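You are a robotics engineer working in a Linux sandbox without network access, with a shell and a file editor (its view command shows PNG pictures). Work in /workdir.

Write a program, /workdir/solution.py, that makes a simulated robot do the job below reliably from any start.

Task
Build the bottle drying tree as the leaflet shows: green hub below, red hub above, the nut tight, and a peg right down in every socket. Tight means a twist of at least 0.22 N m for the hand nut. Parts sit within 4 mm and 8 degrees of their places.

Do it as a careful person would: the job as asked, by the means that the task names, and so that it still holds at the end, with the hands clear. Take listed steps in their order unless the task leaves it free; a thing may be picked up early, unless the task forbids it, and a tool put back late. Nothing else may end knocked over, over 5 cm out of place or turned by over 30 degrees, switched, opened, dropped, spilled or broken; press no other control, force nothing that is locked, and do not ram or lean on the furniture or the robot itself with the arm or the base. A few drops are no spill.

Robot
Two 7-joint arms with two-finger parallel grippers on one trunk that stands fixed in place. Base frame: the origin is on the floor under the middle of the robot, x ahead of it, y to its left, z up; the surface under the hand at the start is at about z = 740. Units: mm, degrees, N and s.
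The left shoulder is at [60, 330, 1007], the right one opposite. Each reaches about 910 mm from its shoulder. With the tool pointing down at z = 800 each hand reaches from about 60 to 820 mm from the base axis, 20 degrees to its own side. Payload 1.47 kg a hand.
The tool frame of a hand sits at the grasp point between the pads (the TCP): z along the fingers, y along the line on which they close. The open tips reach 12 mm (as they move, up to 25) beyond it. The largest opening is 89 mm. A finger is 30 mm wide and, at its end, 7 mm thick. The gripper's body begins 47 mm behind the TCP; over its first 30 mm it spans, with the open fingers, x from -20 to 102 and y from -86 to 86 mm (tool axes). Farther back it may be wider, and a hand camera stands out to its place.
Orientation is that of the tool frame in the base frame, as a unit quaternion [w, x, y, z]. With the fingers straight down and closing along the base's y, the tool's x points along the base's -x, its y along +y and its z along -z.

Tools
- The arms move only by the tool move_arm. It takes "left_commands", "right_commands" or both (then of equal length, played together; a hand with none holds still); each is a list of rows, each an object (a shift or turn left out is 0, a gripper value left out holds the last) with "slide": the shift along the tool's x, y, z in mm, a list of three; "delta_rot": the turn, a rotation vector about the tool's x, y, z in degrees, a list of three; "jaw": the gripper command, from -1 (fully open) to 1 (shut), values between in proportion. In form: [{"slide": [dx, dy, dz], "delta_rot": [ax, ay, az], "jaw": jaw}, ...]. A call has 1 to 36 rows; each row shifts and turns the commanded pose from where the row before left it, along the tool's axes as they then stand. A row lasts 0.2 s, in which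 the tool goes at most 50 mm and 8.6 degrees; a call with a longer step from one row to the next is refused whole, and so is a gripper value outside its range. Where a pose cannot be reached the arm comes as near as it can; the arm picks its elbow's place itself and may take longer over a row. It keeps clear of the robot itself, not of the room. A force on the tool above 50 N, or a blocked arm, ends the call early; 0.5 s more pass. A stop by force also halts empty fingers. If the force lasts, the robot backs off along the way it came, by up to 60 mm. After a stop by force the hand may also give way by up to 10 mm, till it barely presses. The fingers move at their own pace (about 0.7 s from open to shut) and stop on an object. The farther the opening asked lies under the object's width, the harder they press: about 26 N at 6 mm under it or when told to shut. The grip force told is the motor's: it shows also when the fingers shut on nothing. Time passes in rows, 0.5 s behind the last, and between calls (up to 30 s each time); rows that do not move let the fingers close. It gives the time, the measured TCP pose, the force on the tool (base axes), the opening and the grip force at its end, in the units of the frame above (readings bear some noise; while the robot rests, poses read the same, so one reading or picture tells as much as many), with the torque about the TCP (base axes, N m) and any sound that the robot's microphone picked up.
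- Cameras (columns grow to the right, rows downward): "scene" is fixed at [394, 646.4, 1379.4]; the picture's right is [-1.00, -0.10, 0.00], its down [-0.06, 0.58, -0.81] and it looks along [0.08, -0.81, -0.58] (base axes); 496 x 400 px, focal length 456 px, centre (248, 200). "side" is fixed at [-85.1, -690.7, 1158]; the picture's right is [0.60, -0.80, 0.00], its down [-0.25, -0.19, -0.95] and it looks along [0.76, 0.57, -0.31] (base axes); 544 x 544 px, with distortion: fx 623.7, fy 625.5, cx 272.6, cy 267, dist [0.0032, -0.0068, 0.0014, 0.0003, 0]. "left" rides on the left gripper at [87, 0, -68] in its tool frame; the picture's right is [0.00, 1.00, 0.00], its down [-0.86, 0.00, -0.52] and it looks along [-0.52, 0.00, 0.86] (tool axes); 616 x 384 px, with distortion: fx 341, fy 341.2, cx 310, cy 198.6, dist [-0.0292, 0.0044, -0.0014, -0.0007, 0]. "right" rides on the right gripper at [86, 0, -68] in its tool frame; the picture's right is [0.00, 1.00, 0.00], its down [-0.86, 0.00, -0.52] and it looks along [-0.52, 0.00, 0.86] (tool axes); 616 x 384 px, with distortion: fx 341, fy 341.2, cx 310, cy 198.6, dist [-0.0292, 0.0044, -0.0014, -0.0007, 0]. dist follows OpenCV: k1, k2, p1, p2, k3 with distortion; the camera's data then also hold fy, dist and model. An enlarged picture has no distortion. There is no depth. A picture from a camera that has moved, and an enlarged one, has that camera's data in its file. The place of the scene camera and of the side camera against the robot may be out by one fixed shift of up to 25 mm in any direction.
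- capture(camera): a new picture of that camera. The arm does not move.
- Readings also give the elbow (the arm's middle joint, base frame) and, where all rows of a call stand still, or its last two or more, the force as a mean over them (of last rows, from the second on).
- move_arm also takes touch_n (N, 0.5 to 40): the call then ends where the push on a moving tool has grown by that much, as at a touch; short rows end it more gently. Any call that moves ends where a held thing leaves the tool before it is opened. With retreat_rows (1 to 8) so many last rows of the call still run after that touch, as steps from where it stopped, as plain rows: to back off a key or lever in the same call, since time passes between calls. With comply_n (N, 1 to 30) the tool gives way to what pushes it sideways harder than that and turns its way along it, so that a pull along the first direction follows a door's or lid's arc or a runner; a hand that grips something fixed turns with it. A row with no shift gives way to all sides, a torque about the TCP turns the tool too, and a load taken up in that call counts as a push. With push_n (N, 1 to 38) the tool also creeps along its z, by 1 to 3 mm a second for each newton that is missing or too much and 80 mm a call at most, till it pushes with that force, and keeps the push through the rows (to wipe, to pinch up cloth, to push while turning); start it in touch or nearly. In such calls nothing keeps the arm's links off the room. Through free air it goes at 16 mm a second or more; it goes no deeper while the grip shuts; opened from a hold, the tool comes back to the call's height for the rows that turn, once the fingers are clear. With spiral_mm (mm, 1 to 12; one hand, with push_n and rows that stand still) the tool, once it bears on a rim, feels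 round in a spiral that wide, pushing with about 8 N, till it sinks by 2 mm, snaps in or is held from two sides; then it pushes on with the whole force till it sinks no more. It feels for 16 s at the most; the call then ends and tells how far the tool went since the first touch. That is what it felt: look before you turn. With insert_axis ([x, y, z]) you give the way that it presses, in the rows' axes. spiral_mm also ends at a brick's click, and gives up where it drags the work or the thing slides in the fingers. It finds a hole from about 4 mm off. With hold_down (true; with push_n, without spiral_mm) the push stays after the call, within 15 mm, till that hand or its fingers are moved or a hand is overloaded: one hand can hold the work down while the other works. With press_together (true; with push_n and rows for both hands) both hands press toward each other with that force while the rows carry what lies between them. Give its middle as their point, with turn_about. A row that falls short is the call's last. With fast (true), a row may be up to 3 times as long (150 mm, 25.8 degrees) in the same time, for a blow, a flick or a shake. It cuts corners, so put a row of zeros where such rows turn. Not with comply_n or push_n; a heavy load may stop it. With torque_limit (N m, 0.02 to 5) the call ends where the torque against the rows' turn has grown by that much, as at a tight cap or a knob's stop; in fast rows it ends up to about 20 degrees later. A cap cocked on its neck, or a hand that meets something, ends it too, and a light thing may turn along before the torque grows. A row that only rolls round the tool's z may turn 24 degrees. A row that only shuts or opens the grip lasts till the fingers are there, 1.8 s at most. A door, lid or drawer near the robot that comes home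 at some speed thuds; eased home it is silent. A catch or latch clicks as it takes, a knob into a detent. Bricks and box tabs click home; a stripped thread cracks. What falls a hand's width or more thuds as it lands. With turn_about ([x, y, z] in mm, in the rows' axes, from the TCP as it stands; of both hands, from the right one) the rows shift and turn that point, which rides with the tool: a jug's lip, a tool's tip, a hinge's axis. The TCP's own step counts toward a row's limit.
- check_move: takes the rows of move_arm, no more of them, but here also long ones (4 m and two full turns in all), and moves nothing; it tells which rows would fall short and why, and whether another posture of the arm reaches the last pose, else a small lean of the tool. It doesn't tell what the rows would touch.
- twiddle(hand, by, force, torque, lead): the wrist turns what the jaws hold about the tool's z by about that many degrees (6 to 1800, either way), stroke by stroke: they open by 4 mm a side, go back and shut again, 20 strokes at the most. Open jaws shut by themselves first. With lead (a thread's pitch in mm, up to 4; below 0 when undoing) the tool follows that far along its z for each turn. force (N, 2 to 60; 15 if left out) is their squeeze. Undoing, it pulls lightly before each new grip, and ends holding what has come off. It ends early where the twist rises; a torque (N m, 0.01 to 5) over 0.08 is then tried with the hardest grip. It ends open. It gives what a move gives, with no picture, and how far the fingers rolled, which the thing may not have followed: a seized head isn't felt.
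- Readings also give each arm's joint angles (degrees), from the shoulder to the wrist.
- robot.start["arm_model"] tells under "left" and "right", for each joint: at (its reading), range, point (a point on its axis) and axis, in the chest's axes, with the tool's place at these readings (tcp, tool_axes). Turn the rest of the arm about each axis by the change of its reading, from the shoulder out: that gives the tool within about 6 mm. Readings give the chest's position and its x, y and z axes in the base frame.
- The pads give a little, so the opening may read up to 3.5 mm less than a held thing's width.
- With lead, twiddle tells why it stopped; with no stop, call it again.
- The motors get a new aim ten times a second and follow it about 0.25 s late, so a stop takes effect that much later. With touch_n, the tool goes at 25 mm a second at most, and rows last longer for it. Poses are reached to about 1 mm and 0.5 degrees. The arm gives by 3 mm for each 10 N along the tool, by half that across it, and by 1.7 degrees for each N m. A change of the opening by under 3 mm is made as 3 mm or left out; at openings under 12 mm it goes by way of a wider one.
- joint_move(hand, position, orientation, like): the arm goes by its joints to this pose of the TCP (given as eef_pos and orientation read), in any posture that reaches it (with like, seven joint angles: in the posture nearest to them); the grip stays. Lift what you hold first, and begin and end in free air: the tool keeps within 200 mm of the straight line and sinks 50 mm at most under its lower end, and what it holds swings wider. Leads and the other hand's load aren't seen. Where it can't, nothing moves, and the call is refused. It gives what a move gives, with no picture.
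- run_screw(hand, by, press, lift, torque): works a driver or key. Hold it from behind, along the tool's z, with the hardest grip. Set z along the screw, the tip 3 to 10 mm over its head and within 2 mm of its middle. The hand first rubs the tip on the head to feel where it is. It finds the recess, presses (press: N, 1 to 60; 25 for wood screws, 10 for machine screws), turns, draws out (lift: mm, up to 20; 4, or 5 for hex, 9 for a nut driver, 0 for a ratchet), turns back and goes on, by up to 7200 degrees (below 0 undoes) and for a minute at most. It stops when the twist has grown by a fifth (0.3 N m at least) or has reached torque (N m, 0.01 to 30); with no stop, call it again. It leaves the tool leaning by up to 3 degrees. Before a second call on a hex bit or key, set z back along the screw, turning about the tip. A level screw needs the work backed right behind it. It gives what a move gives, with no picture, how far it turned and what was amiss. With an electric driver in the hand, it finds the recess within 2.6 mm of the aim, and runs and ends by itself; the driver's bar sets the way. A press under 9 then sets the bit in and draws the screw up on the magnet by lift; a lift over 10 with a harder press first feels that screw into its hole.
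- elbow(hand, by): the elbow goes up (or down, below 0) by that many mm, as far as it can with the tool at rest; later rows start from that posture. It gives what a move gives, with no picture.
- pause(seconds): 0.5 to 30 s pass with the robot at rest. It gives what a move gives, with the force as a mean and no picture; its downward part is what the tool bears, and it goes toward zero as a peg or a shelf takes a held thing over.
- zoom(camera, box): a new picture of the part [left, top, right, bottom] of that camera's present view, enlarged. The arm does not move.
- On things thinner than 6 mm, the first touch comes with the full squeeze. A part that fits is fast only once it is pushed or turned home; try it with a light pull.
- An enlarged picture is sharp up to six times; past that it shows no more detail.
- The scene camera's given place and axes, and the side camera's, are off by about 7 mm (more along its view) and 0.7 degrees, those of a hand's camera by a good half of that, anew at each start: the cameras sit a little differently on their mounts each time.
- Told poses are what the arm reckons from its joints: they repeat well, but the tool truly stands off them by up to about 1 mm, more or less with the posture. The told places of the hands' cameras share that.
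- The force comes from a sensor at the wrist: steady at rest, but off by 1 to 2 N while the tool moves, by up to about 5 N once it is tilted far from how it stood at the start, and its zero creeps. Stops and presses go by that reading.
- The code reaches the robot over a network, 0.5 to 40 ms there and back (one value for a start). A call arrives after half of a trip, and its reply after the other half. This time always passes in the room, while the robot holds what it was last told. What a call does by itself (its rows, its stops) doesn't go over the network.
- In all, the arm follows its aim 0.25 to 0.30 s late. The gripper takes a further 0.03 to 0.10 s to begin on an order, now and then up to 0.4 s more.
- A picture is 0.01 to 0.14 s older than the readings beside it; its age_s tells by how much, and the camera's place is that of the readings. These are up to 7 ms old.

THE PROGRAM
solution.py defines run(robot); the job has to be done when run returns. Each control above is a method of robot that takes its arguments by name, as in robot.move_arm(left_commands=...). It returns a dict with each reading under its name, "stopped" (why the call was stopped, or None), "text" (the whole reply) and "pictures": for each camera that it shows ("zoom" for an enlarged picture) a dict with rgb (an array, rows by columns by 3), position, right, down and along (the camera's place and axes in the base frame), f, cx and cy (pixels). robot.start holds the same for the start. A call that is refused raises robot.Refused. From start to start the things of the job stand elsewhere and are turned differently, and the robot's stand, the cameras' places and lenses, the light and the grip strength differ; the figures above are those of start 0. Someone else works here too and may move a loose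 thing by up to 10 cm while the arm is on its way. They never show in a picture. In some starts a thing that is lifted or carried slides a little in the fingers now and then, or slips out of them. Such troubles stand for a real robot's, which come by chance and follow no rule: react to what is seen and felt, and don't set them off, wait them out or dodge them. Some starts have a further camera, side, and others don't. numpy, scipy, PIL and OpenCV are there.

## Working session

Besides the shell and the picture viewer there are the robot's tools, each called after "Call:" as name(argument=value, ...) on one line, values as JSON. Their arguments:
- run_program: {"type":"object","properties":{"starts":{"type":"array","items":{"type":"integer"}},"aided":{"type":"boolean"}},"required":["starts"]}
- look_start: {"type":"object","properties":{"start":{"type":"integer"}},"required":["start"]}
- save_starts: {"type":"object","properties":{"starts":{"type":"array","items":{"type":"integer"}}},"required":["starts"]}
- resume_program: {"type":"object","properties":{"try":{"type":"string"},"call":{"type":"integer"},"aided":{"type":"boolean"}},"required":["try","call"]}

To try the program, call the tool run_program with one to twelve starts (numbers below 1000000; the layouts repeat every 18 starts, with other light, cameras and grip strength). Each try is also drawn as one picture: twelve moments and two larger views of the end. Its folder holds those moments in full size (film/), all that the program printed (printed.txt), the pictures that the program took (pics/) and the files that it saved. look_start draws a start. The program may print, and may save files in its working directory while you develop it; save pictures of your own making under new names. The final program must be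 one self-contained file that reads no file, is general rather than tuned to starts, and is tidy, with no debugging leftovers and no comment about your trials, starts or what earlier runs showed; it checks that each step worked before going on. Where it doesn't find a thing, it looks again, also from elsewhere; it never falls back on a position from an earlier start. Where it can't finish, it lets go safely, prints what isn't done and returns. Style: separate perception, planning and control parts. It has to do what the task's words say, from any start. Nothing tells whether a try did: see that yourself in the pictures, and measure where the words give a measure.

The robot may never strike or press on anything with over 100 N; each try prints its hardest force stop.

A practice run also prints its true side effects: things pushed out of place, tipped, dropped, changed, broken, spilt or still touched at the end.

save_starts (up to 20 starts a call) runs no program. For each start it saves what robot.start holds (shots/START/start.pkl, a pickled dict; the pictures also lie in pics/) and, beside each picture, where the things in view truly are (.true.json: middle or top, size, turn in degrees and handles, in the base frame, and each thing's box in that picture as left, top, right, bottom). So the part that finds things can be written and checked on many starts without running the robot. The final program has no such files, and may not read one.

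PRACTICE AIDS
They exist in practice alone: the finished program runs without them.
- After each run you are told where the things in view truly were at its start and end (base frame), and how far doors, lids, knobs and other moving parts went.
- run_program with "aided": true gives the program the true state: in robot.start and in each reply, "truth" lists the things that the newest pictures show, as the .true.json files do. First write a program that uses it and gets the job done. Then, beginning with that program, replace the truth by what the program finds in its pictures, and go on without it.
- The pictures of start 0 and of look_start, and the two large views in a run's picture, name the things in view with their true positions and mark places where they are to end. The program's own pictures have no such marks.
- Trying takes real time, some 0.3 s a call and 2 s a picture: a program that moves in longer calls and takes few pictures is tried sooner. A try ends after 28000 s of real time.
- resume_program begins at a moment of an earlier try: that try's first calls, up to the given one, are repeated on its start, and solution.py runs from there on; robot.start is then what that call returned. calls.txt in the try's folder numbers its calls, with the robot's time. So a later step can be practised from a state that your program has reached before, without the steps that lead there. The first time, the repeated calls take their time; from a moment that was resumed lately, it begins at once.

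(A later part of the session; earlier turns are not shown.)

```bash
cd /workdir; cp -r src /tmp/src_ctx5a; for s in 43 45 52 21 41; do echo == $s; grep -B1 "SETBACK" runs/020_start$s/log.txt | tr -s ' ' | grep -v "^--"| cut -c1-140; done; for s in 43 45 52 21 36 37 38 41; do echo == $s; awk '/> screw_on/{p=1} p&&/twist_felt/{printf "%d ",$4*100} /< tighten/{p=0;print ""}' runs/020_start$s/log.txt; done
```

```text
== 43
[77] fit 15 red hub sup 0.14 at [ 443.4 -248.01 759.19] yaw 4.4 op 88.8 d [ 14.56 -8.84 19.19 -0.45 0.51 -19.27]
[77] SETBACK the red hub is not where it was
[913] feed to -6.0 -> -8.1 F [-0.87 -1.9 -3.2 ] off [ 1.89 0.3 -8.09 -0.77 -0.75 0.23] op 11.3
[914] SETBACK the peg met no bottom, so it is not in the socket
[1093] feed to -6.0 -> -12.7 F [-1.43 5.56 -8.59] off [ -1.3 -0.67 -12.69 1.01 0.42 0.08] op 11.3
[1094] SETBACK the peg met no bottom, so it is not in the socket
[1176] feed to -6.0 -> -6.6 F [-0.02 -0.19 -0.47] off [ 3.22 -0.55 -6.6 0.5 -0.74 0.22] op 11.3
[1177] SETBACK the peg met no bottom, so it is not in the socket
[1218] fit 125 peg sup 0.50 at [ 0.99 0.41 113.14] yaw 179.8 op 11.3 d [ -0.31 8.1 -8.97 -15.31 -0.49 0. ]
[1218] SETBACK the peg is not in the fingers as it was gripped
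[1259] fit 132 peg sup 0.51 at [ 18.28 -0.12 103.04] yaw 179.7 op 11.3 d [ 0.06 2.42 2.04 -0.79 0.05 -0. ]
[1259] SETBACK the peg is not in the fingers as it was gripped
[1276] fit 134 peg sup 0.59 at [ 6.91 0.33 101.32] yaw 179.7 op 11.3 d [-0.2 1.39 4.68 -6.71 -0.37 0. ]
[1276] SETBACK the peg is not in the fingers as it was gripped
== 45
[137] stop: move_arm stopped in row 9 (right hand): the held thing left the tool; the commanded pose is now the measured one
[137] SETBACK stopped in row 9 (right hand): the held thing left the tool; the commanded pose is now the measured one
[1055] fit 122 red hub sup 0.00 at [639.79 80.1 873.97] yaw -4.3 op 10.8 d [0. 0. 0. 0. 0. 0.]
[1055] SETBACK the red hub is not where it was
[1095] fit 130 red hub sup 0.00 at [640.38 79.14 874. ] yaw -4.4 op 10.8 d [0. 0. 0. 0. 0. 0.]
[1095] SETBACK the red hub is not where it was
== 52
[134] > slide_on right green hub[610. 171. 799.] green hub[599. -28. 774.]
[135] SETBACK joint_move was refused: it found no way there; nothing moved
[135] REFUSED joint_move was refused: it found no way there; nothing moved
[136] SETBACK joint_move was refused: it found no way there; nothing moved
[136] REFUSED joint_move was refused: it found no way there; nothing moved
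[138] SETBACK joint_move was refused: it found no way there; nothing moved
[138] REFUSED joint_move was refused: it found no way there; nothing moved
[140] SETBACK joint_move was refused: it found no way there; nothing moved
[1121] fit 107 peg sup 0.59 at [733.37 240.57 745.01] yaw -137.1 op 28.7 d [ 0.01 -0.74 0.01 -0.33 -0.12 -0. ]
[1121] SETBACK the peg is not where it was
[1384] feed to -6.0 -> -6.6 F [ 1.82 -1.47 0.7 ] off [-0.32 0.21 -6.59 -0.14 -0.14 0.23] op 11.3
[1385] SETBACK the peg met no bottom, so it is not in the socket
== 21
[602] > let_go right nut[600. 22. 916.]
[605] SETBACK the nut took a twist of only 0.27 N m
[884] > let_go left nut[600. 21. 920.]
[887] SETBACK the nut took a twist of only 0.29 N m
[1562] fit 116 red hub sup 0.00 at [600.12 21.98 874.84] yaw -93.7 op 10.7 d [0. 0. 0. 0. 0. 0.]
[1562] SETBACK the red hub is not where it was
[1601] fit 124 red hub sup 0.00 at [599.51 21.6 874.41] yaw -93.6 op 10.7 d [0. 0. 0. 0. 0. 0.]
[1601] SETBACK the red hub is not where it was
== 41
[142] fit 34 post sup 0.13 at [596.14 -83.15 932.58] yaw 29.1 op 31.9 d [ 0.8 -0.62 0.08 0. 0. -0.42]
[142] SETBACK the post is not where it was
[147] SOUND heard thud
[147] SETBACK the right arm was stopped: stopped (right hand): the held thing left the tool; the commanded pose is now the measured one
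[937] stop: joint_move stopped (right hand): the held thing left the tool; the commanded pose is now the measured one
[937] SETBACK the right arm was stopped: stopped (right hand): the held thing left the tool; the commanded pose is now the measured one
== 43
2 32 32 35 31 33 32 31 31 36 35 31 30 35 35 31 32 34 28 33 28 27 26 27 27 27 23 20 20 17 2 -1 -1 -8 13 43 39 43 
== 45
0 24 22 26 25 22 25 26 23 23 19 19 20 17 15 13 6 6 0 -3 -10 -2 28 36 38 37 40 
== 52
-2 4 9 9 0 1 -7 -5 5 24 2 17 19 24 27 24 37 31 23 36 32 28 30 27 32 31 28 34 31 33 31 31 35 31 30 28 23 27 32 
== 21
2 14 10 8 -4 0 -2 -8 15 26 27 27 28 27 27 30 26 27 25 25 25 25 19 26 21 20 20 16 14 11 -1 1 -10 -7 -10 20 28 28 28 
-1 26 25 22 24 22 21 21 22 17 20 15 11 11 0 0 -7 -6 -12 15 27 26 27 31 24 30 27 27 28 25 25 25 22 26 19 21 23 18 15 
-1 32 31 33 28 30 28 28 32 28 27 27 28 25 26 24 23 22 22 19 21 16 13 8 3 -6 -6 -15 2 31 33 37 32 32 30 28 27 31 32 
== 36
0 27 30 28 31 38 33 30 44 41 
== 37
0 24 31 30 32 34 24 35 28 31 30 28 28 30 28 24 25 27 27 23 26 24 23 23 20 14 20 17 7 15 1 -3 -8 14 32 37 43 37 
== 38
0 -3 10 22 24 28 28 28 31 35 30 31 28 36 33 37 37 42 
== 41
1 26 30 28 25 28 25 26 27 23 24 25 23 23 24 24 25 25 20 20 21 14 16 14 7 3 -4 -8 4 26 34 38 39 38 35 34 43 37 34 
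```

```bash
cat /tmp/bg.out; awk '{print $(NF-9>0?1:1),$2,$3,$4,$5}' /tmp/t7a.txt /tmp/t7b.txt | grep peg | awk '{printf "%s ",$4}'; echo; sort -n /tmp/f0.txt /tmp/f1.txt | cut -c1-150
```

```text
0.95 0.95 0.88 0.98 0.85 0.96 0.90 0.88 0.94 0.76 0.96 0.93 0.97 0.91 0.92 0.97 0.96 0.70 
0 0 green hub L15 r 73 az 104 z 44 tilt 79 cpu 2 l45:2.0 r-42:1.4 ok
0 1 green hub L9 r 73 az -128 z 44 tilt 79 cpu 2 l45:1.9 r-42:1.4 ok
1 0 green hub L8 r 73 az -104 z 43 tilt 76 cpu 1 l-48:1.7 ok
1 1 green hub L9 r 73 az -60 z 43 tilt 76 cpu 2 r45:2.5 r-42:1.4 ok
2 0 green hub L15 r 73 az 139 z 43 tilt 76 cpu 1 r-48:2.4 ok
2 1 green hub L5 r 73 az 129 z 43 tilt 76 cpu 1 r-48:1.9 ok
3 0 nut L14 r 72 az -59 z 21 tilt 179 cpu 8 FAIL no hand can get at the nut
3 1 nut L17 r 72 az 99 z 21 tilt 179 cpu 10 FAIL no hand can get at the nut
4 0 nut L13 r 73 az -20 z 22 tilt 176 cpu 5 FAIL no hand can get at the nut
4 1 nut L7 r 73 az 133 z 22 tilt 176 cpu 12 FAIL no hand can get at the nut
5 0 nut L12 r 72 az 148 z 21 tilt 2 cpu 2 r-30:2.1 r0:1.2 ok
5 1 nut L2 r 72 az 46 z 21 tilt 2 cpu 6 FAIL no hand can get at the nut
6 0 nut L8 r 72 az 153 z 21 tilt 1 cpu 12 FAIL no hand can get at the nut
6 1 nut L1 r 72 az -18 z 21 tilt 1 cpu 2 r-30:1.7 r0:1.2 ok
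7 0 peg L17 r 305 az -131 z 6 tilt 90 cpu 8 FAIL no hand can get at the peg
7 1 peg L15 r 305 az 170 z 6 tilt 90 cpu 1 r90:3.7 ok
8 0 peg L12 r 148 az 24 z 21 tilt 74 cpu 7 l90:3.9 l30:1.0 ok
8 1 peg L15 r 148 az -112 z 21 tilt 74 cpu 2 r90:3.9 ok
9 0 peg L7 r 99 az 9 z 34 tilt 98 cpu 1 l55:1.2 ok
9 1 peg L4 r 99 az -47 z 34 tilt 98 cpu 1 r-45:1.5 ok
10 0 peg L2 r 265 az 89 z 6 tilt 90 cpu 5 l90:3.6 r-15:0.9 ok
10 1 peg L14 r 265 az -156 z 6 tilt 90 cpu 1 l90:4.6 ok
11 0 peg L2 r 98 az -116 z 34 tilt 89 cpu 3 r-45:1.5 ok
11 1 peg L5 r 98 az 147 z 34 tilt 89 cpu 3 r-45:1.3 ok
12 0 peg L11 r 141 az 175 z 19 tilt 76 cpu 1 r90:3.7 ok
12 1 peg L16 r 141 az -36 z 19 tilt 76 cpu 1 r90:3.1 ok
13 0 peg L16 r 219 az 178 z 6 tilt 90 cpu 6 l90:3.6 r15:1.0 ok
13 1 peg L5 r 219 az 44 z 6 tilt 90 cpu 7 FAIL no hand can get at the peg
14 0 peg L2 r 136 az -166 z 23 tilt 108 cpu 1 l-90:2.8 ok
14 1 peg L0 r 136 az 61 z 23 tilt 108 cpu 5 l90:3.0 l30:1.0 ok
15 0 peg L0 r 178 az 31 z 6 tilt 90 cpu 0 l90:4.3 ok
15 1 peg L13 r 178 az -148 z 6 tilt 90 cpu 1 r90:4.5 ok
16 0 peg L9 r 63 az -109 z 36 tilt 93 cpu 7 FAIL no hand can get at the peg
16 1 peg L7 r 63 az -60 z 36 tilt 93 cpu 5 FAIL no hand can get at the peg
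17 0 peg L13 r 171 az -110 z 6 tilt 90 cpu 1 r90:3.5 ok
17 1 peg L2 r 171 az -98 z 6 tilt 90 cpu 1 r90:3.6 ok
18 0 peg L16 r 139 az -127 z 23 tilt 72 cpu 5 l90:3.5 r-15:0.9 ok
18 1 peg L16 r 139 az -96 z 23 tilt 72 cpu 1 r-90:2.8 ok
19 0 peg L14 r 272 az 3 z 6 tilt 90 cpu 3 FAIL no hand can get at the peg
19 1 peg L12 r 272 az 152 z 6 tilt 90 cpu 1 r90:4.9 ok
20 0 peg L16 r 212 az -159 z 6 tilt 90 cpu 6 l90:3.8 r15:1.0 ok
20 1 peg L2 r 212 az -61 z 6 tilt 90 cpu 7 r90:5.4 r-15:0.9 ok
21 0 peg L5 r 169 az 55 z 6 tilt 90 cpu 1 l90:3.7 ok
21 1 peg L7 r 169 az -87 z 6 tilt 90 cpu 2 l90:6.1 ok
22 0 peg L13 r 310 az -126 z 6 tilt 90 cpu 1 r90:4.5 ok
22 1 peg L4 r 310 az -27 z 6 tilt 90 cpu 2 FAIL no hand can get at the peg
23 0 peg L0 r 129 az -178 z 25 tilt 71 cpu 1 l90:2.8 ok
23 1 peg L12 r 129 az -24 z 25 tilt 71 cpu 7 FAIL no hand can get at the peg
24 0 peg L6 r 224 az -136 z 6 tilt 90 cpu 2 l90:4.4 ok
24 1 peg L2 r 224 az -165 z 6 tilt 90 cpu 2 r90:3.5 ok
25 0 red hub L9 r 73 az 146 z 44 tilt 16 cpu 1 l0:1.2 ok
25 1 red hub L7 r 73 az 131 z 44 tilt 16 cpu 1 r0:1.2 ok
26 0 red hub L15 r 74 az -171 z 43 tilt 76 cpu 1 l-45:2.1 ok
26 1 red hub L13 r 74 az -36 z 43 tilt 76 cpu 2 r60:2.3 r-30:1.0 ok
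27 0 red hub L0 r 170 az 63 z 31 tilt 124 cpu 6 FAIL no hand can get at the red hub
27 1 red hub L1 r 170 az -123 z 31 tilt 124 cpu 5 FAIL no hand can get at the red hub
28 0 spacer L11 r 77 az -46 z 24 tilt 90 cpu 5 FAIL no hand can get at the spacer
28 1 spacer L13 r 77 az -11 z 24 tilt 90 cpu 4 FAIL no hand can get at the spacer
29 0 spacer L16 r 99 az 123 z 48 tilt 180 cpu 1 l-44:1.4 ok
29 1 spacer L16 r 99 az -4 z 48 tilt 180 cpu 1 r-44:1.5 ok
30 0 spacer L1 r 71 az 76 z 33 tilt 23 cpu 2 r0:1.8 l-44:1.4 ok
30 1 spacer L14 r 71 az 84 z 33 tilt 23 cpu 2 l-30:1.2 l-44:1.4 ok
31 0 spacer L9 r 207 az 31 z 15 tilt 90 cpu 2 l-30:3.1 r-44:1.5 ok
31 1 spacer L3 r 207 az 34 z 15 tilt 90 cpu 2 l60:3.7 l-44:1.5 ok
32 0 spacer L15 r 150 az 77 z 20 tilt 0 cpu 1 r-44:1.9 ok
32 1 spacer L12 r 150 az -99 z 20 tilt 0 cpu 1 l-44:2.2 ok
33 0 spacer L15 r 70 az -174 z 26 tilt 90 cpu 5 FAIL no hand can get at the spacer
33 1 spacer L3 r 70 az -168 z 26 tilt 90 cpu 5 FAIL no hand can get at the spacer
```

```bash
cd /workdir; wc -l dev/src/*.py src/*.py 2>/dev/null; ls . dev runs
```

```text
  209 src/00_head.py
  221 src/10_parts.py
  238 src/20_fit.py
  128 src/30_find.py
   94 src/35_bench.py
  201 src/40_plan.py
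  135 src/45_errands.py
  173 src/50_control.py
  128 src/55_crew.py
  199 src/60_scout.py
  162 src/70_hands.py
  158 src/80_task.py
 2046 total
.:
__pycache__
data
dev
pics
runs
shots
solution.py
src
start0

dev:
C0.pkl
base0.py
build.sh
dbg.py
drops.py
e1.py
e2.py
e3.py
e4.py
e5.py
e6.py
e7.py
e8.py
ed.py
layouts.py
lg.sh
lib.py
meas.py
meas2.py
mkresume.py
mock.py
mock2.py
mont.py
nw.py
once.py
rec.py
resume.py
show.py
t1.py
t2.py
t3.py
t4.py
t5.py
t6.py
t7.py
t8.py
t9.py

runs:
002_start0
003_start0
004_start0
005_start0
006_start0
007_start12
007_start15
008_start10
008_start13
008_start14
008_start17
008_start2
008_start4
008_start5
008_start7
008_start8
008_start9
009_start0
010_start0
011_start0
012_start1
013_start1
014_start20
014_start25
014_start30
015_start20
015_start21
015_start22
015_start23
015_start24
015_start25
015_start26
015_start27
015_start30
016_start0
016_start1
016_start10
016_start12
016_start2
016_start4
016_start5
016_start7
016_start8
016_start9
017_start39
017_start40
017_start43
017_start44
017_start45
017_start52
018_start43
019_start52
020_start21
020_start36
020_start37
020_start38
020_start41
020_start43
020_start45
020_start52
```

```bash
cd /workdir; cat src/00_head.py src/10_parts.py
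```

```text
"""Builds the bottle drying tree: green hub, spacer, red hub, hand nut, then the eight pegs.

Units are mm, degrees and N. Poses are 4 x 4 matrices, in the base frame unless named otherwise.
"""
import itertools
import math
from contextlib import contextmanager, suppress
from dataclasses import dataclass, field

import cv2
import numpy as np
from scipy.optimize import least_squares, linear_sum_assignment
from scipy.spatial.transform import Rotation

# ======================================================================================
# Geometry
# ======================================================================================

X, Y, Z = np.eye(3)


def unit(v):
    v = np.asarray(v, float)
    return v / np.maximum(np.linalg.norm(v, axis=-1, keepdims=True), 1e-12)


def length(v):
    return np.linalg.norm(v, axis=-1)


def frame(axes=np.eye(3), origin=(0, 0, 0)):
    """Pose(s) from rotation matrices and origins."""
    axes, origin = np.asarray(axes, float), np.asarray(origin, float)
    pose = np.zeros(np.broadcast_shapes(axes.shape[:-2], origin.shape[:-1]) + (4, 4))
    pose[..., :3, :3], pose[..., :3, 3], pose[..., 3, 3] = axes, origin, 1
    return pose


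def shift(v):
    return frame(origin=v)


def turn(vector):
    """Pose(s) that turn by rotation vectors."""
    return frame(Rotation.from_rotvec(np.asarray(vector, float), degrees=True).as_matrix())


def spin(axis, angle):
    return turn(np.multiply.outer(angle, axis))


def turn_of(pose):
    return Rotation.from_matrix(pose[..., :3, :3]).as_rotvec(degrees=True)


def nudge(six):
    """Pose(s) from shifts and rotation vectors."""
    return shift(six[..., :3]) @ turn(six[..., 3:])


def inverse(pose):
    back = np.swapaxes(pose[..., :3, :3], -1, -2)
    return frame(back, -(back @ pose[..., :3, 3, None])[..., 0])


def rotate(pose, vectors):
    return np.asarray(vectors, float) @ np.swapaxes(pose[..., :3, :3], -1, -2)


def place(pose, points):
    origin = pose[..., :3, 3]
    return rotate(pose, points) + (origin if np.ndim(points) == 1 else origin[..., None, :])


def frame_along(axis, origin=(0, 0, 0)):
    """A pose whose z is the axis and whose y is level."""
    z = unit(axis)
    y = unit(np.cross(Z, z)) if abs(z[2]) < 0.9999 else unit(np.cross(z, X))
    return frame(np.array([np.cross(y, z), y, z]).T, origin)


def upright(x, y, z, yaw=0.0):
    return shift([x, y, z]) @ spin(Z, yaw)


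def yaw_of(pose):
    return math.degrees(math.atan2(pose[1, 0], pose[0, 0]))


def angle_between(a, b):
    return np.degrees(np.arccos(np.clip(np.sum(unit(a) * unit(b), -1), -1, 1)))


def wrap(angle, period=360.0):
    return (angle + period / 2) % period - period / 2


def grid(*values):
    """All combinations of the values, one flat array for each argument."""
    return [g.ravel() for g in np.meshgrid(*values, indexing="ij")]


def circle(radius, z=0.0, count=48):
    a = np.linspace(0, 2 * np.pi, count, endpoint=False)
    return np.c_[radius * np.cos(a), radius * np.sin(a), np.full(count, z)]


class Rod:
    """A solid cylinder along the z of its pose."""

    def __init__(self, radius, low, high, pose=np.eye(4)):
        self.radius, self.low, self.high, self.pose = radius, low, high, pose

    def hides(self, points, eye, grow):
        back = inverse(self.pose)
        p = place(back, points)
        d = place(back, eye) - p + 1e-9
        a, b = np.sum(d[:, :2] ** 2, 1), np.sum(p[:, :2] * d[:, :2], 1)
        root = b * b - a * (np.sum(p[:, :2] ** 2, 1) - (self.radius + grow) ** 2)
        half = np.sqrt(np.maximum(root, 0))
        ends = (np.array([[self.low - grow], [self.high + grow]]) - p[:, 2]) / d[:, 2]
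        enter = np.maximum(np.maximum((-b - half) / a, ends.min(0)), 0)
        leave = np.minimum(np.minimum((-b + half) / a, ends.max(0)), 1)
        return (root > 0) & (enter < leave)

    def sides(self, eye, count):
        """Points and directions of the two lines that bound the rod as seen from the eye."""
        e = place(inverse(self.pose), eye)
        spread = math.acos(min(1.0, self.radius / max(length(e[:2]), 1e-6)))
        a, z = grid(math.atan2(e[1], e[0]) + np.array([-spread, spread]),
                    np.linspace(self.low + 1, self.high - 1, count))
        points = np.c_[self.radius * np.cos(a), self.radius * np.sin(a), z]
        return place(self.pose, points), np.tile(self.pose[:3, 2], (len(a), 1))


class Box:
    """A solid box between two corners."""

    def __init__(self, low, high):
        self.low, self.high = np.minimum(low, high) * 1.0, np.maximum(low, high) * 1.0

    def hides(self, points, eye, grow):
        d = eye - points + 1e-9
        a, b = (self.low - grow - points) / d, (self.high + grow - points) / d
        return np.maximum(np.minimum(a, b).max(1), 0) < np.minimum(np.maximum(a, b).min(1), 1)

    def corners(self):
        return np.transpose(grid(*np.transpose([self.low, self.high])))


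class Shape:
    """The edges that a thing shows in a picture, and the solids that hide edges.

    A rounded edge is given by the core of its rounding, with a bulge from there to its surface.
    A shoulder is a circle round the z axis that shows only where it stands against the background.
    """

    def __init__(self):
        self.points, self.directions, self.bulges = np.zeros((3, 0, 3))
        self.solids, self.outlined, self.shoulders = [], [], []

    def edge(self, points, directions, bulges=0.0):
        self.points = np.vstack([self.points, points])
        self.bulges = np.vstack([self.bulges, np.broadcast_to(bulges, points.shape)])
        self.directions = np.vstack([self.directions, unit(np.broadcast_to(directions, points.shape))])

    def line(self, a, b, count):
        self.edge(np.linspace(a, b, count + 2)[1:-1], np.subtract(b, a))

    def curve(self, points, bulges=0.0):
        self.edge(points, np.roll(points, -1, 0) - np.roll(points, 1, 0), bulges)

    def ring(self, radius, z, count=48, pose=np.eye(4)):
        self.curve(place(pose, circle(radius, z, count)))

    def rectangle(self, half_x, half_y, z, count):
        corners = [(half_x, half_y, z), (-half_x, half_y, z), (-half_x, -half_y, z), (half_x, -half_y, z)]
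        for i in range(4):
            self.line(corners[i - 1], corners[i], count)

    def rod(self, radius, low, high, count=16, pose=np.eye(4)):
        self.solids.append(Rod(radius, low, high, pose))
        if count:
            self.outlined.append((self.solids[-1], count))

    def box(self, half_x, half_y, low, high, upright_count, top_count):
        self.solids.append(Box([-half_x, -half_y, low], [half_x, half_y, high]))
        self.rectangle(half_x, half_y, high, top_count)
        for x, y in zip(*grid([-half_x, half_x], [-half_y, half_y])):
            self.line((x, y, low), (x, y, high), upright_count)

    def outline(self, eye):
        """Points and directions of all edges, for an eye given in the shape's own frame."""
        across, radii = unit(np.cross(self.directions, eye - self.points)), length(self.bulges)[:, None]
        reach = np.sum(across * self.bulges, 1, keepdims=True)
        points = self.points + self.bulges + across * (np.clip(math.sqrt(2) * reach, -radii, radii) - reach)
        pieces = [(points, self.directions)] + [rod.sides(eye, n) for rod, n in self.outlined]
        for points in self.shoulders:
            points = points[~self.hides(points, 2 * points - eye, -0.05)]
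            pieces.append((points, unit(np.cross(Z, points))))
        return np.vstack([p for p, _ in pieces]), np.vstack([d for _, d in pieces])

    def hides(self, points, eye, grow):
        hidden = np.zeros(len(points), bool)
        for solid in self.solids:
            hidden |= solid.hides(points, eye, grow)
        return hidden


# ======================================================================================
# The parts and the hand. A part's frame sits in the middle of its underside, z up.
# ======================================================================================

TABLE_Z = 740.0
COLLAR_Z, SHOULDER_Z, STUD_Z = 34.0, 192.5, 207.0
HUB_HEIGHT, SPACER_HEIGHT, NUT_HEIGHT, PEG_LENGTH = 60.0, 40.0, 23.0, 120.0
HALF_BORE, HALF_POST, THREAD_PITCH = 6.35, 5.85, 1.25
SOCKET_DEPTH, HOLE_DEPTH = 27.0, 25.0
BLOCK_HOLES = [shift([x, y, 5.0]) for x, y in zip(*grid([-25.0, 25.0], [-40.0, 40.0]))]
SEAT_Z = {"green hub": COLLAR_Z, "spacer": COLLAR_Z + HUB_HEIGHT,
          "red hub": COLLAR_Z + HUB_HEIGHT + SPACER_HEIGHT, "nut": COLLAR_Z + 2 * HUB_HEIGHT + SPACER_HEIGHT}


@dataclass(eq=False)
class Kind:
    """What is known of a kind of part.

    balls (x, y, z, radius) stand for it in collision checks; period is the least turn that leaves it
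    looking the same; patch is the colour, radius and height of the patch that it makes seen from above.
    """
    name: str
    shape: Shape
    balls: np.ndarray
    period: float = 360.0
    width: float = 0.0
    height: float = 0.0
    patch: tuple = ()
    mouths: list = field(default_factory=list)


def balls_at(centres, radius):
    return np.c_[np.atleast_2d(centres), np.full(len(np.atleast_2d(centres)), radius)]


def column(radius, low, high, count, pose=np.eye(4)):
    return balls_at(place(pose, np.outer(np.linspace(low, high, count), Z)), radius)


def make_hub(colour, first_socket):
    mouths = [spin(Z, first_socket + 90 * i) @ shift([37.5, 0, 34.5]) @ spin(Y, 42.0) for i in range(4)]
    shape, balls = Shape(), [column(16, 8, 52, 4)]
    shape.rod(16, 0, HUB_HEIGHT)
    for end in (0, HUB_HEIGHT):
        shape.ring(16, end)
        shape.rectangle(HALF_BORE, HALF_BORE, end, 8)
    for mouth in mouths:
        shape.rod(9.75, -30, 0, 10, mouth)
        shape.rod(9.75, -36, -29, 0, mouth)
        shape.ring(9.75, 0, 24, mouth)
        shape.ring(7.5, 0, 20, mouth)
        balls += [column(10, -22, -8, 3, mouth), balls_at(place(mouth, circle(7.5, -2.5, 6)), 3.5)]
    return Kind(f"{colour} hub", shape, np.vstack(balls), 90, 32.0, HUB_HEIGHT, (colour, 32, 30), mouths)


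def make_spacer():
    shape = Shape()
    shape.rod(15, 0, SPACER_HEIGHT, 20)
    for end in (0, SPACER_HEIGHT):
        shape.ring(15, end)
        shape.rectangle(HALF_BORE, HALF_BORE, end, 10)
    return Kind("spacer", shape, column(15.5, 8, 32, 3), 90, 30.0, SPACER_HEIGHT, ("white", 17, 20))


def make_nut():
    shape = Shape()
    lobes = 17.18 + 1.37 * np.cos(6 * np.linspace(0, 2 * np.pi, 96, endpoint=False))
    for z, outward in ((6.33, -1), (19.03, 1)):
        shape.curve(circle(lobes, z, 96), 1.33 * unit(circle(1, outward, 96)))
    for radius, z in ((13, 20.36), (10.4, 0), (4.1, 0)):
        shape.ring(radius, z, 24)
    for radius, low, high in ((10.4, 0, 6), (16.9, 5.3, 20.06), (12.7, 20, 22.5)):
        shape.rod(radius, low, high, 0)
    for i in range(6):
        shape.rod(4.5, 5.5, 19.86, 0, spin(Z, 60 * i) @ shift([15.2, 0, 0]))
    return Kind("nut", shape, balls_at(circle(8, 12, 6), 12), 60, 39.0, NUT_HEIGHT, ("black", 18, 14))


def make_peg():
    shape = Shape()
    for radius, inset, count in ((5.55, 2.8, 20), (4.75, 1.4, 0), (3.95, 0, 0)):
        shape.rod(radius, inset, PEG_LENGTH - inset, count)
    for end in (0, PEG_LENGTH):
        shape.ring(3.95, end, 24)
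        shape.shoulders.append(circle(5.55, abs(end - 2.8), 36))
    return Kind("peg", shape, column(6, 5, PEG_LENGTH - 5, 12), 360, 11.2, PEG_LENGTH, ("tan", 56, 12))


def make_block():
    shape = Shape()
    shape.box(45, 60, 0, 30, 6, 24)
    shape.rectangle(45, 60, 0, 12)
    for hole in BLOCK_HOLES:
        shape.ring(6.7, HOLE_DEPTH, 12, hole)
    centres = np.transpose(grid(np.linspace(-32, 32, 4), np.linspace(-47, 47, 5), [16]))
    return Kind("block", shape, balls_at(centres, 18), 180, 90.0, 30.0, ("wood", 56, 20))


def make_post():
    """Its frame is on the shoulder between the square shank and the threaded stud."""
    shape, stud = Shape(), STUD_Z - SHOULDER_Z
    shape.box(HALF_POST, HALF_POST, COLLAR_Z - SHOULDER_Z, 0, 70, 8)
    shape.rod(4, 0, stud - 2, 8)
    shape.ring(3, stud, 16)
    return Kind("post", shape, np.vstack([column(8.5, -14, -4, 2), column(4.5, 3.5, stud - 4, 2)]), 90, 12.0)


def make_dish():
    shape = Shape()
    shape.ring(104.3, 30.2, 120)
    shape.ring(100.3, 28.4, 120)
    shape.ring(54, 8.3, 60)
    shape.ring(54, 18.9, 60)
    shape.rod(54, 8.3, 18.9, 0)
    rings = [(101, 26, 72, 6), (96, 12, 36, 9), (72, -11, 24, 20), (45, 9, 24, 11), (28, 4, 10, 16)]
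    balls = [balls_at(circle(radius, z, count), size) for radius, z, count, size in rings]
    balls += [column(20, 16, 16, 1), column(8.5, 40, 170, 18)]
    return Kind("dish", shape, np.vstack(balls), 90, 210.0, STUD_Z, ("grey", 102, 26))


LEAFLET_WIDTH, LEAFLET_TOP = 420.0, np.array([139.0, 0, 265.0])


def make_leaflet():
    """Its frame is in the middle of its foot edge; it leans back along x."""
    across, up = grid(np.linspace(-0.5, 0.5, 15), np.linspace(0, 1, 12))
    sheet = np.outer(across, LEAFLET_WIDTH * Y) + np.outer(up, LEAFLET_TOP)
    shape, corner = Shape(), LEAFLET_WIDTH / 2 * Y
    shape.line(-corner + 2 * Z, corner + 2 * Z, 40)
    for side in (-corner, corner):
        shape.line(side, side + LEAFLET_TOP, 30)
    return Kind("leaflet", shape, balls_at(sheet + [10, 0, -7], 25))


GREEN_HUB, RED_HUB = make_hub("green", 45), make_hub("red", 0)
SPACER, NUT, PEG, BLOCK = make_spacer(), make_nut(), make_peg(), make_block()
DISH, POST, LEAFLET = make_dish(), make_post(), make_leaflet()
COMES_WITH = {DISH: [(POST, shift(SHOULDER_Z * Z))], BLOCK: [(PEG, hole) for hole in BLOCK_HOLES]}


def end_for_end(kind):
    return shift(kind.height * Z) @ spin(Y, 180)


class Thing:
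    """A part, and where it is believed to be: in the base frame, or riding on a holder.

    One that is astray may lie any way up, somewhere round that place.
    """

    def __init__(self, kind, local, holder=None):
        self.kind, self.local, self.holder, self.astray = kind, local, holder, False

    @property
    def pose(self):
        return self.local if self.holder is None else self.holder.pose @ self.local

    @property
    def middle(self):
        return place(self.pose, self.kind.height / 2 * Z)

    @property
    def tumbled(self):
        """Whether it lies loose in any other way than upright on the table."""
        return self.holder is None and bool(self.local[2, 2] < 0.998 or self.local[2, 3] > TABLE_Z + 4)

    def put(self, pose, holder=None):
        self.local, self.holder = (pose if holder is None else inverse(holder.pose) @ pose), holder

    def balls(self, pose=None):
        return np.c_[place(self.pose if pose is None else pose, self.kind.balls[:, :3]), self.kind.balls[:, 3]]


class Seat(Thing):
    """Where a part is to go. It comes in along the seat's z, and is in free air from depth mm above it.

    lie is the pose of the seated part in the seat's frame.
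    """

    def __init__(self, kind, local, holder=None, depth=0.0, lie=np.eye(4)):
        super().__init__(kind, local, holder)
        self.depth, self.lie = depth, lie

    def height_of(self, part):
        return (inverse(self.pose) @ part.pose @ inverse(self.lie))[2, 3]

    def tool_for(self, part, height):
        """The tool pose that puts a held part so high over the seat."""
        return self.pose @ shift(height * Z) @ self.lie @ inverse(part.local)


FULL_OPENING = 89.0
FINGERS_DOWN = frame(np.diag([-1.0, 1.0, -1.0]))


def tip_reach(opening):
    """How far the finger tips stand out beyond the TCP."""
    return math.sqrt(53 ** 2 - (opening / 2 - 10) ** 2) - 28


def finger_boxes(opening):
    """Pad, back and knuckle of the finger on the tool's +y side."""
    gap, tip = opening / 2, tip_reach(opening)
    return [Box([-15, gap, tip - 41], [15, gap + 7, tip]), Box([-8.5, gap, tip - 41], [8.5, gap + 14, tip - 10]),
            Box([-14, gap + 1, -47], [14, gap + 17, tip - 38])]


def hand_boxes(opening):
    """The hand's +y half; all but the finger are padded."""
    body = [([-7, opening / 2, -90], [7, 57 + 0.34 * opening, tip_reach(opening) - 52]),
            ([-23, 0, -80], [32, 52, -47]), ([-38, 0, -185], [38, 56, -80]), ([-57, 0, -120], [-33, 17, -84]),
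            ([74, 0, -101], [110, 14, -66]), ([35, 0, -130], [85, 6, -88])]
    return finger_boxes(opening) + [Box(np.subtract(low, 2), np.add(high, 2)) for low, high in body]


def fingers_shape(opening):
    shape, boxes = Shape(), finger_boxes(opening)
    shape.solids = [Box(box.low * [1, side, 1], box.high * [1, side, 1]) for box in boxes for side in (1, -1)]
    return shape
```

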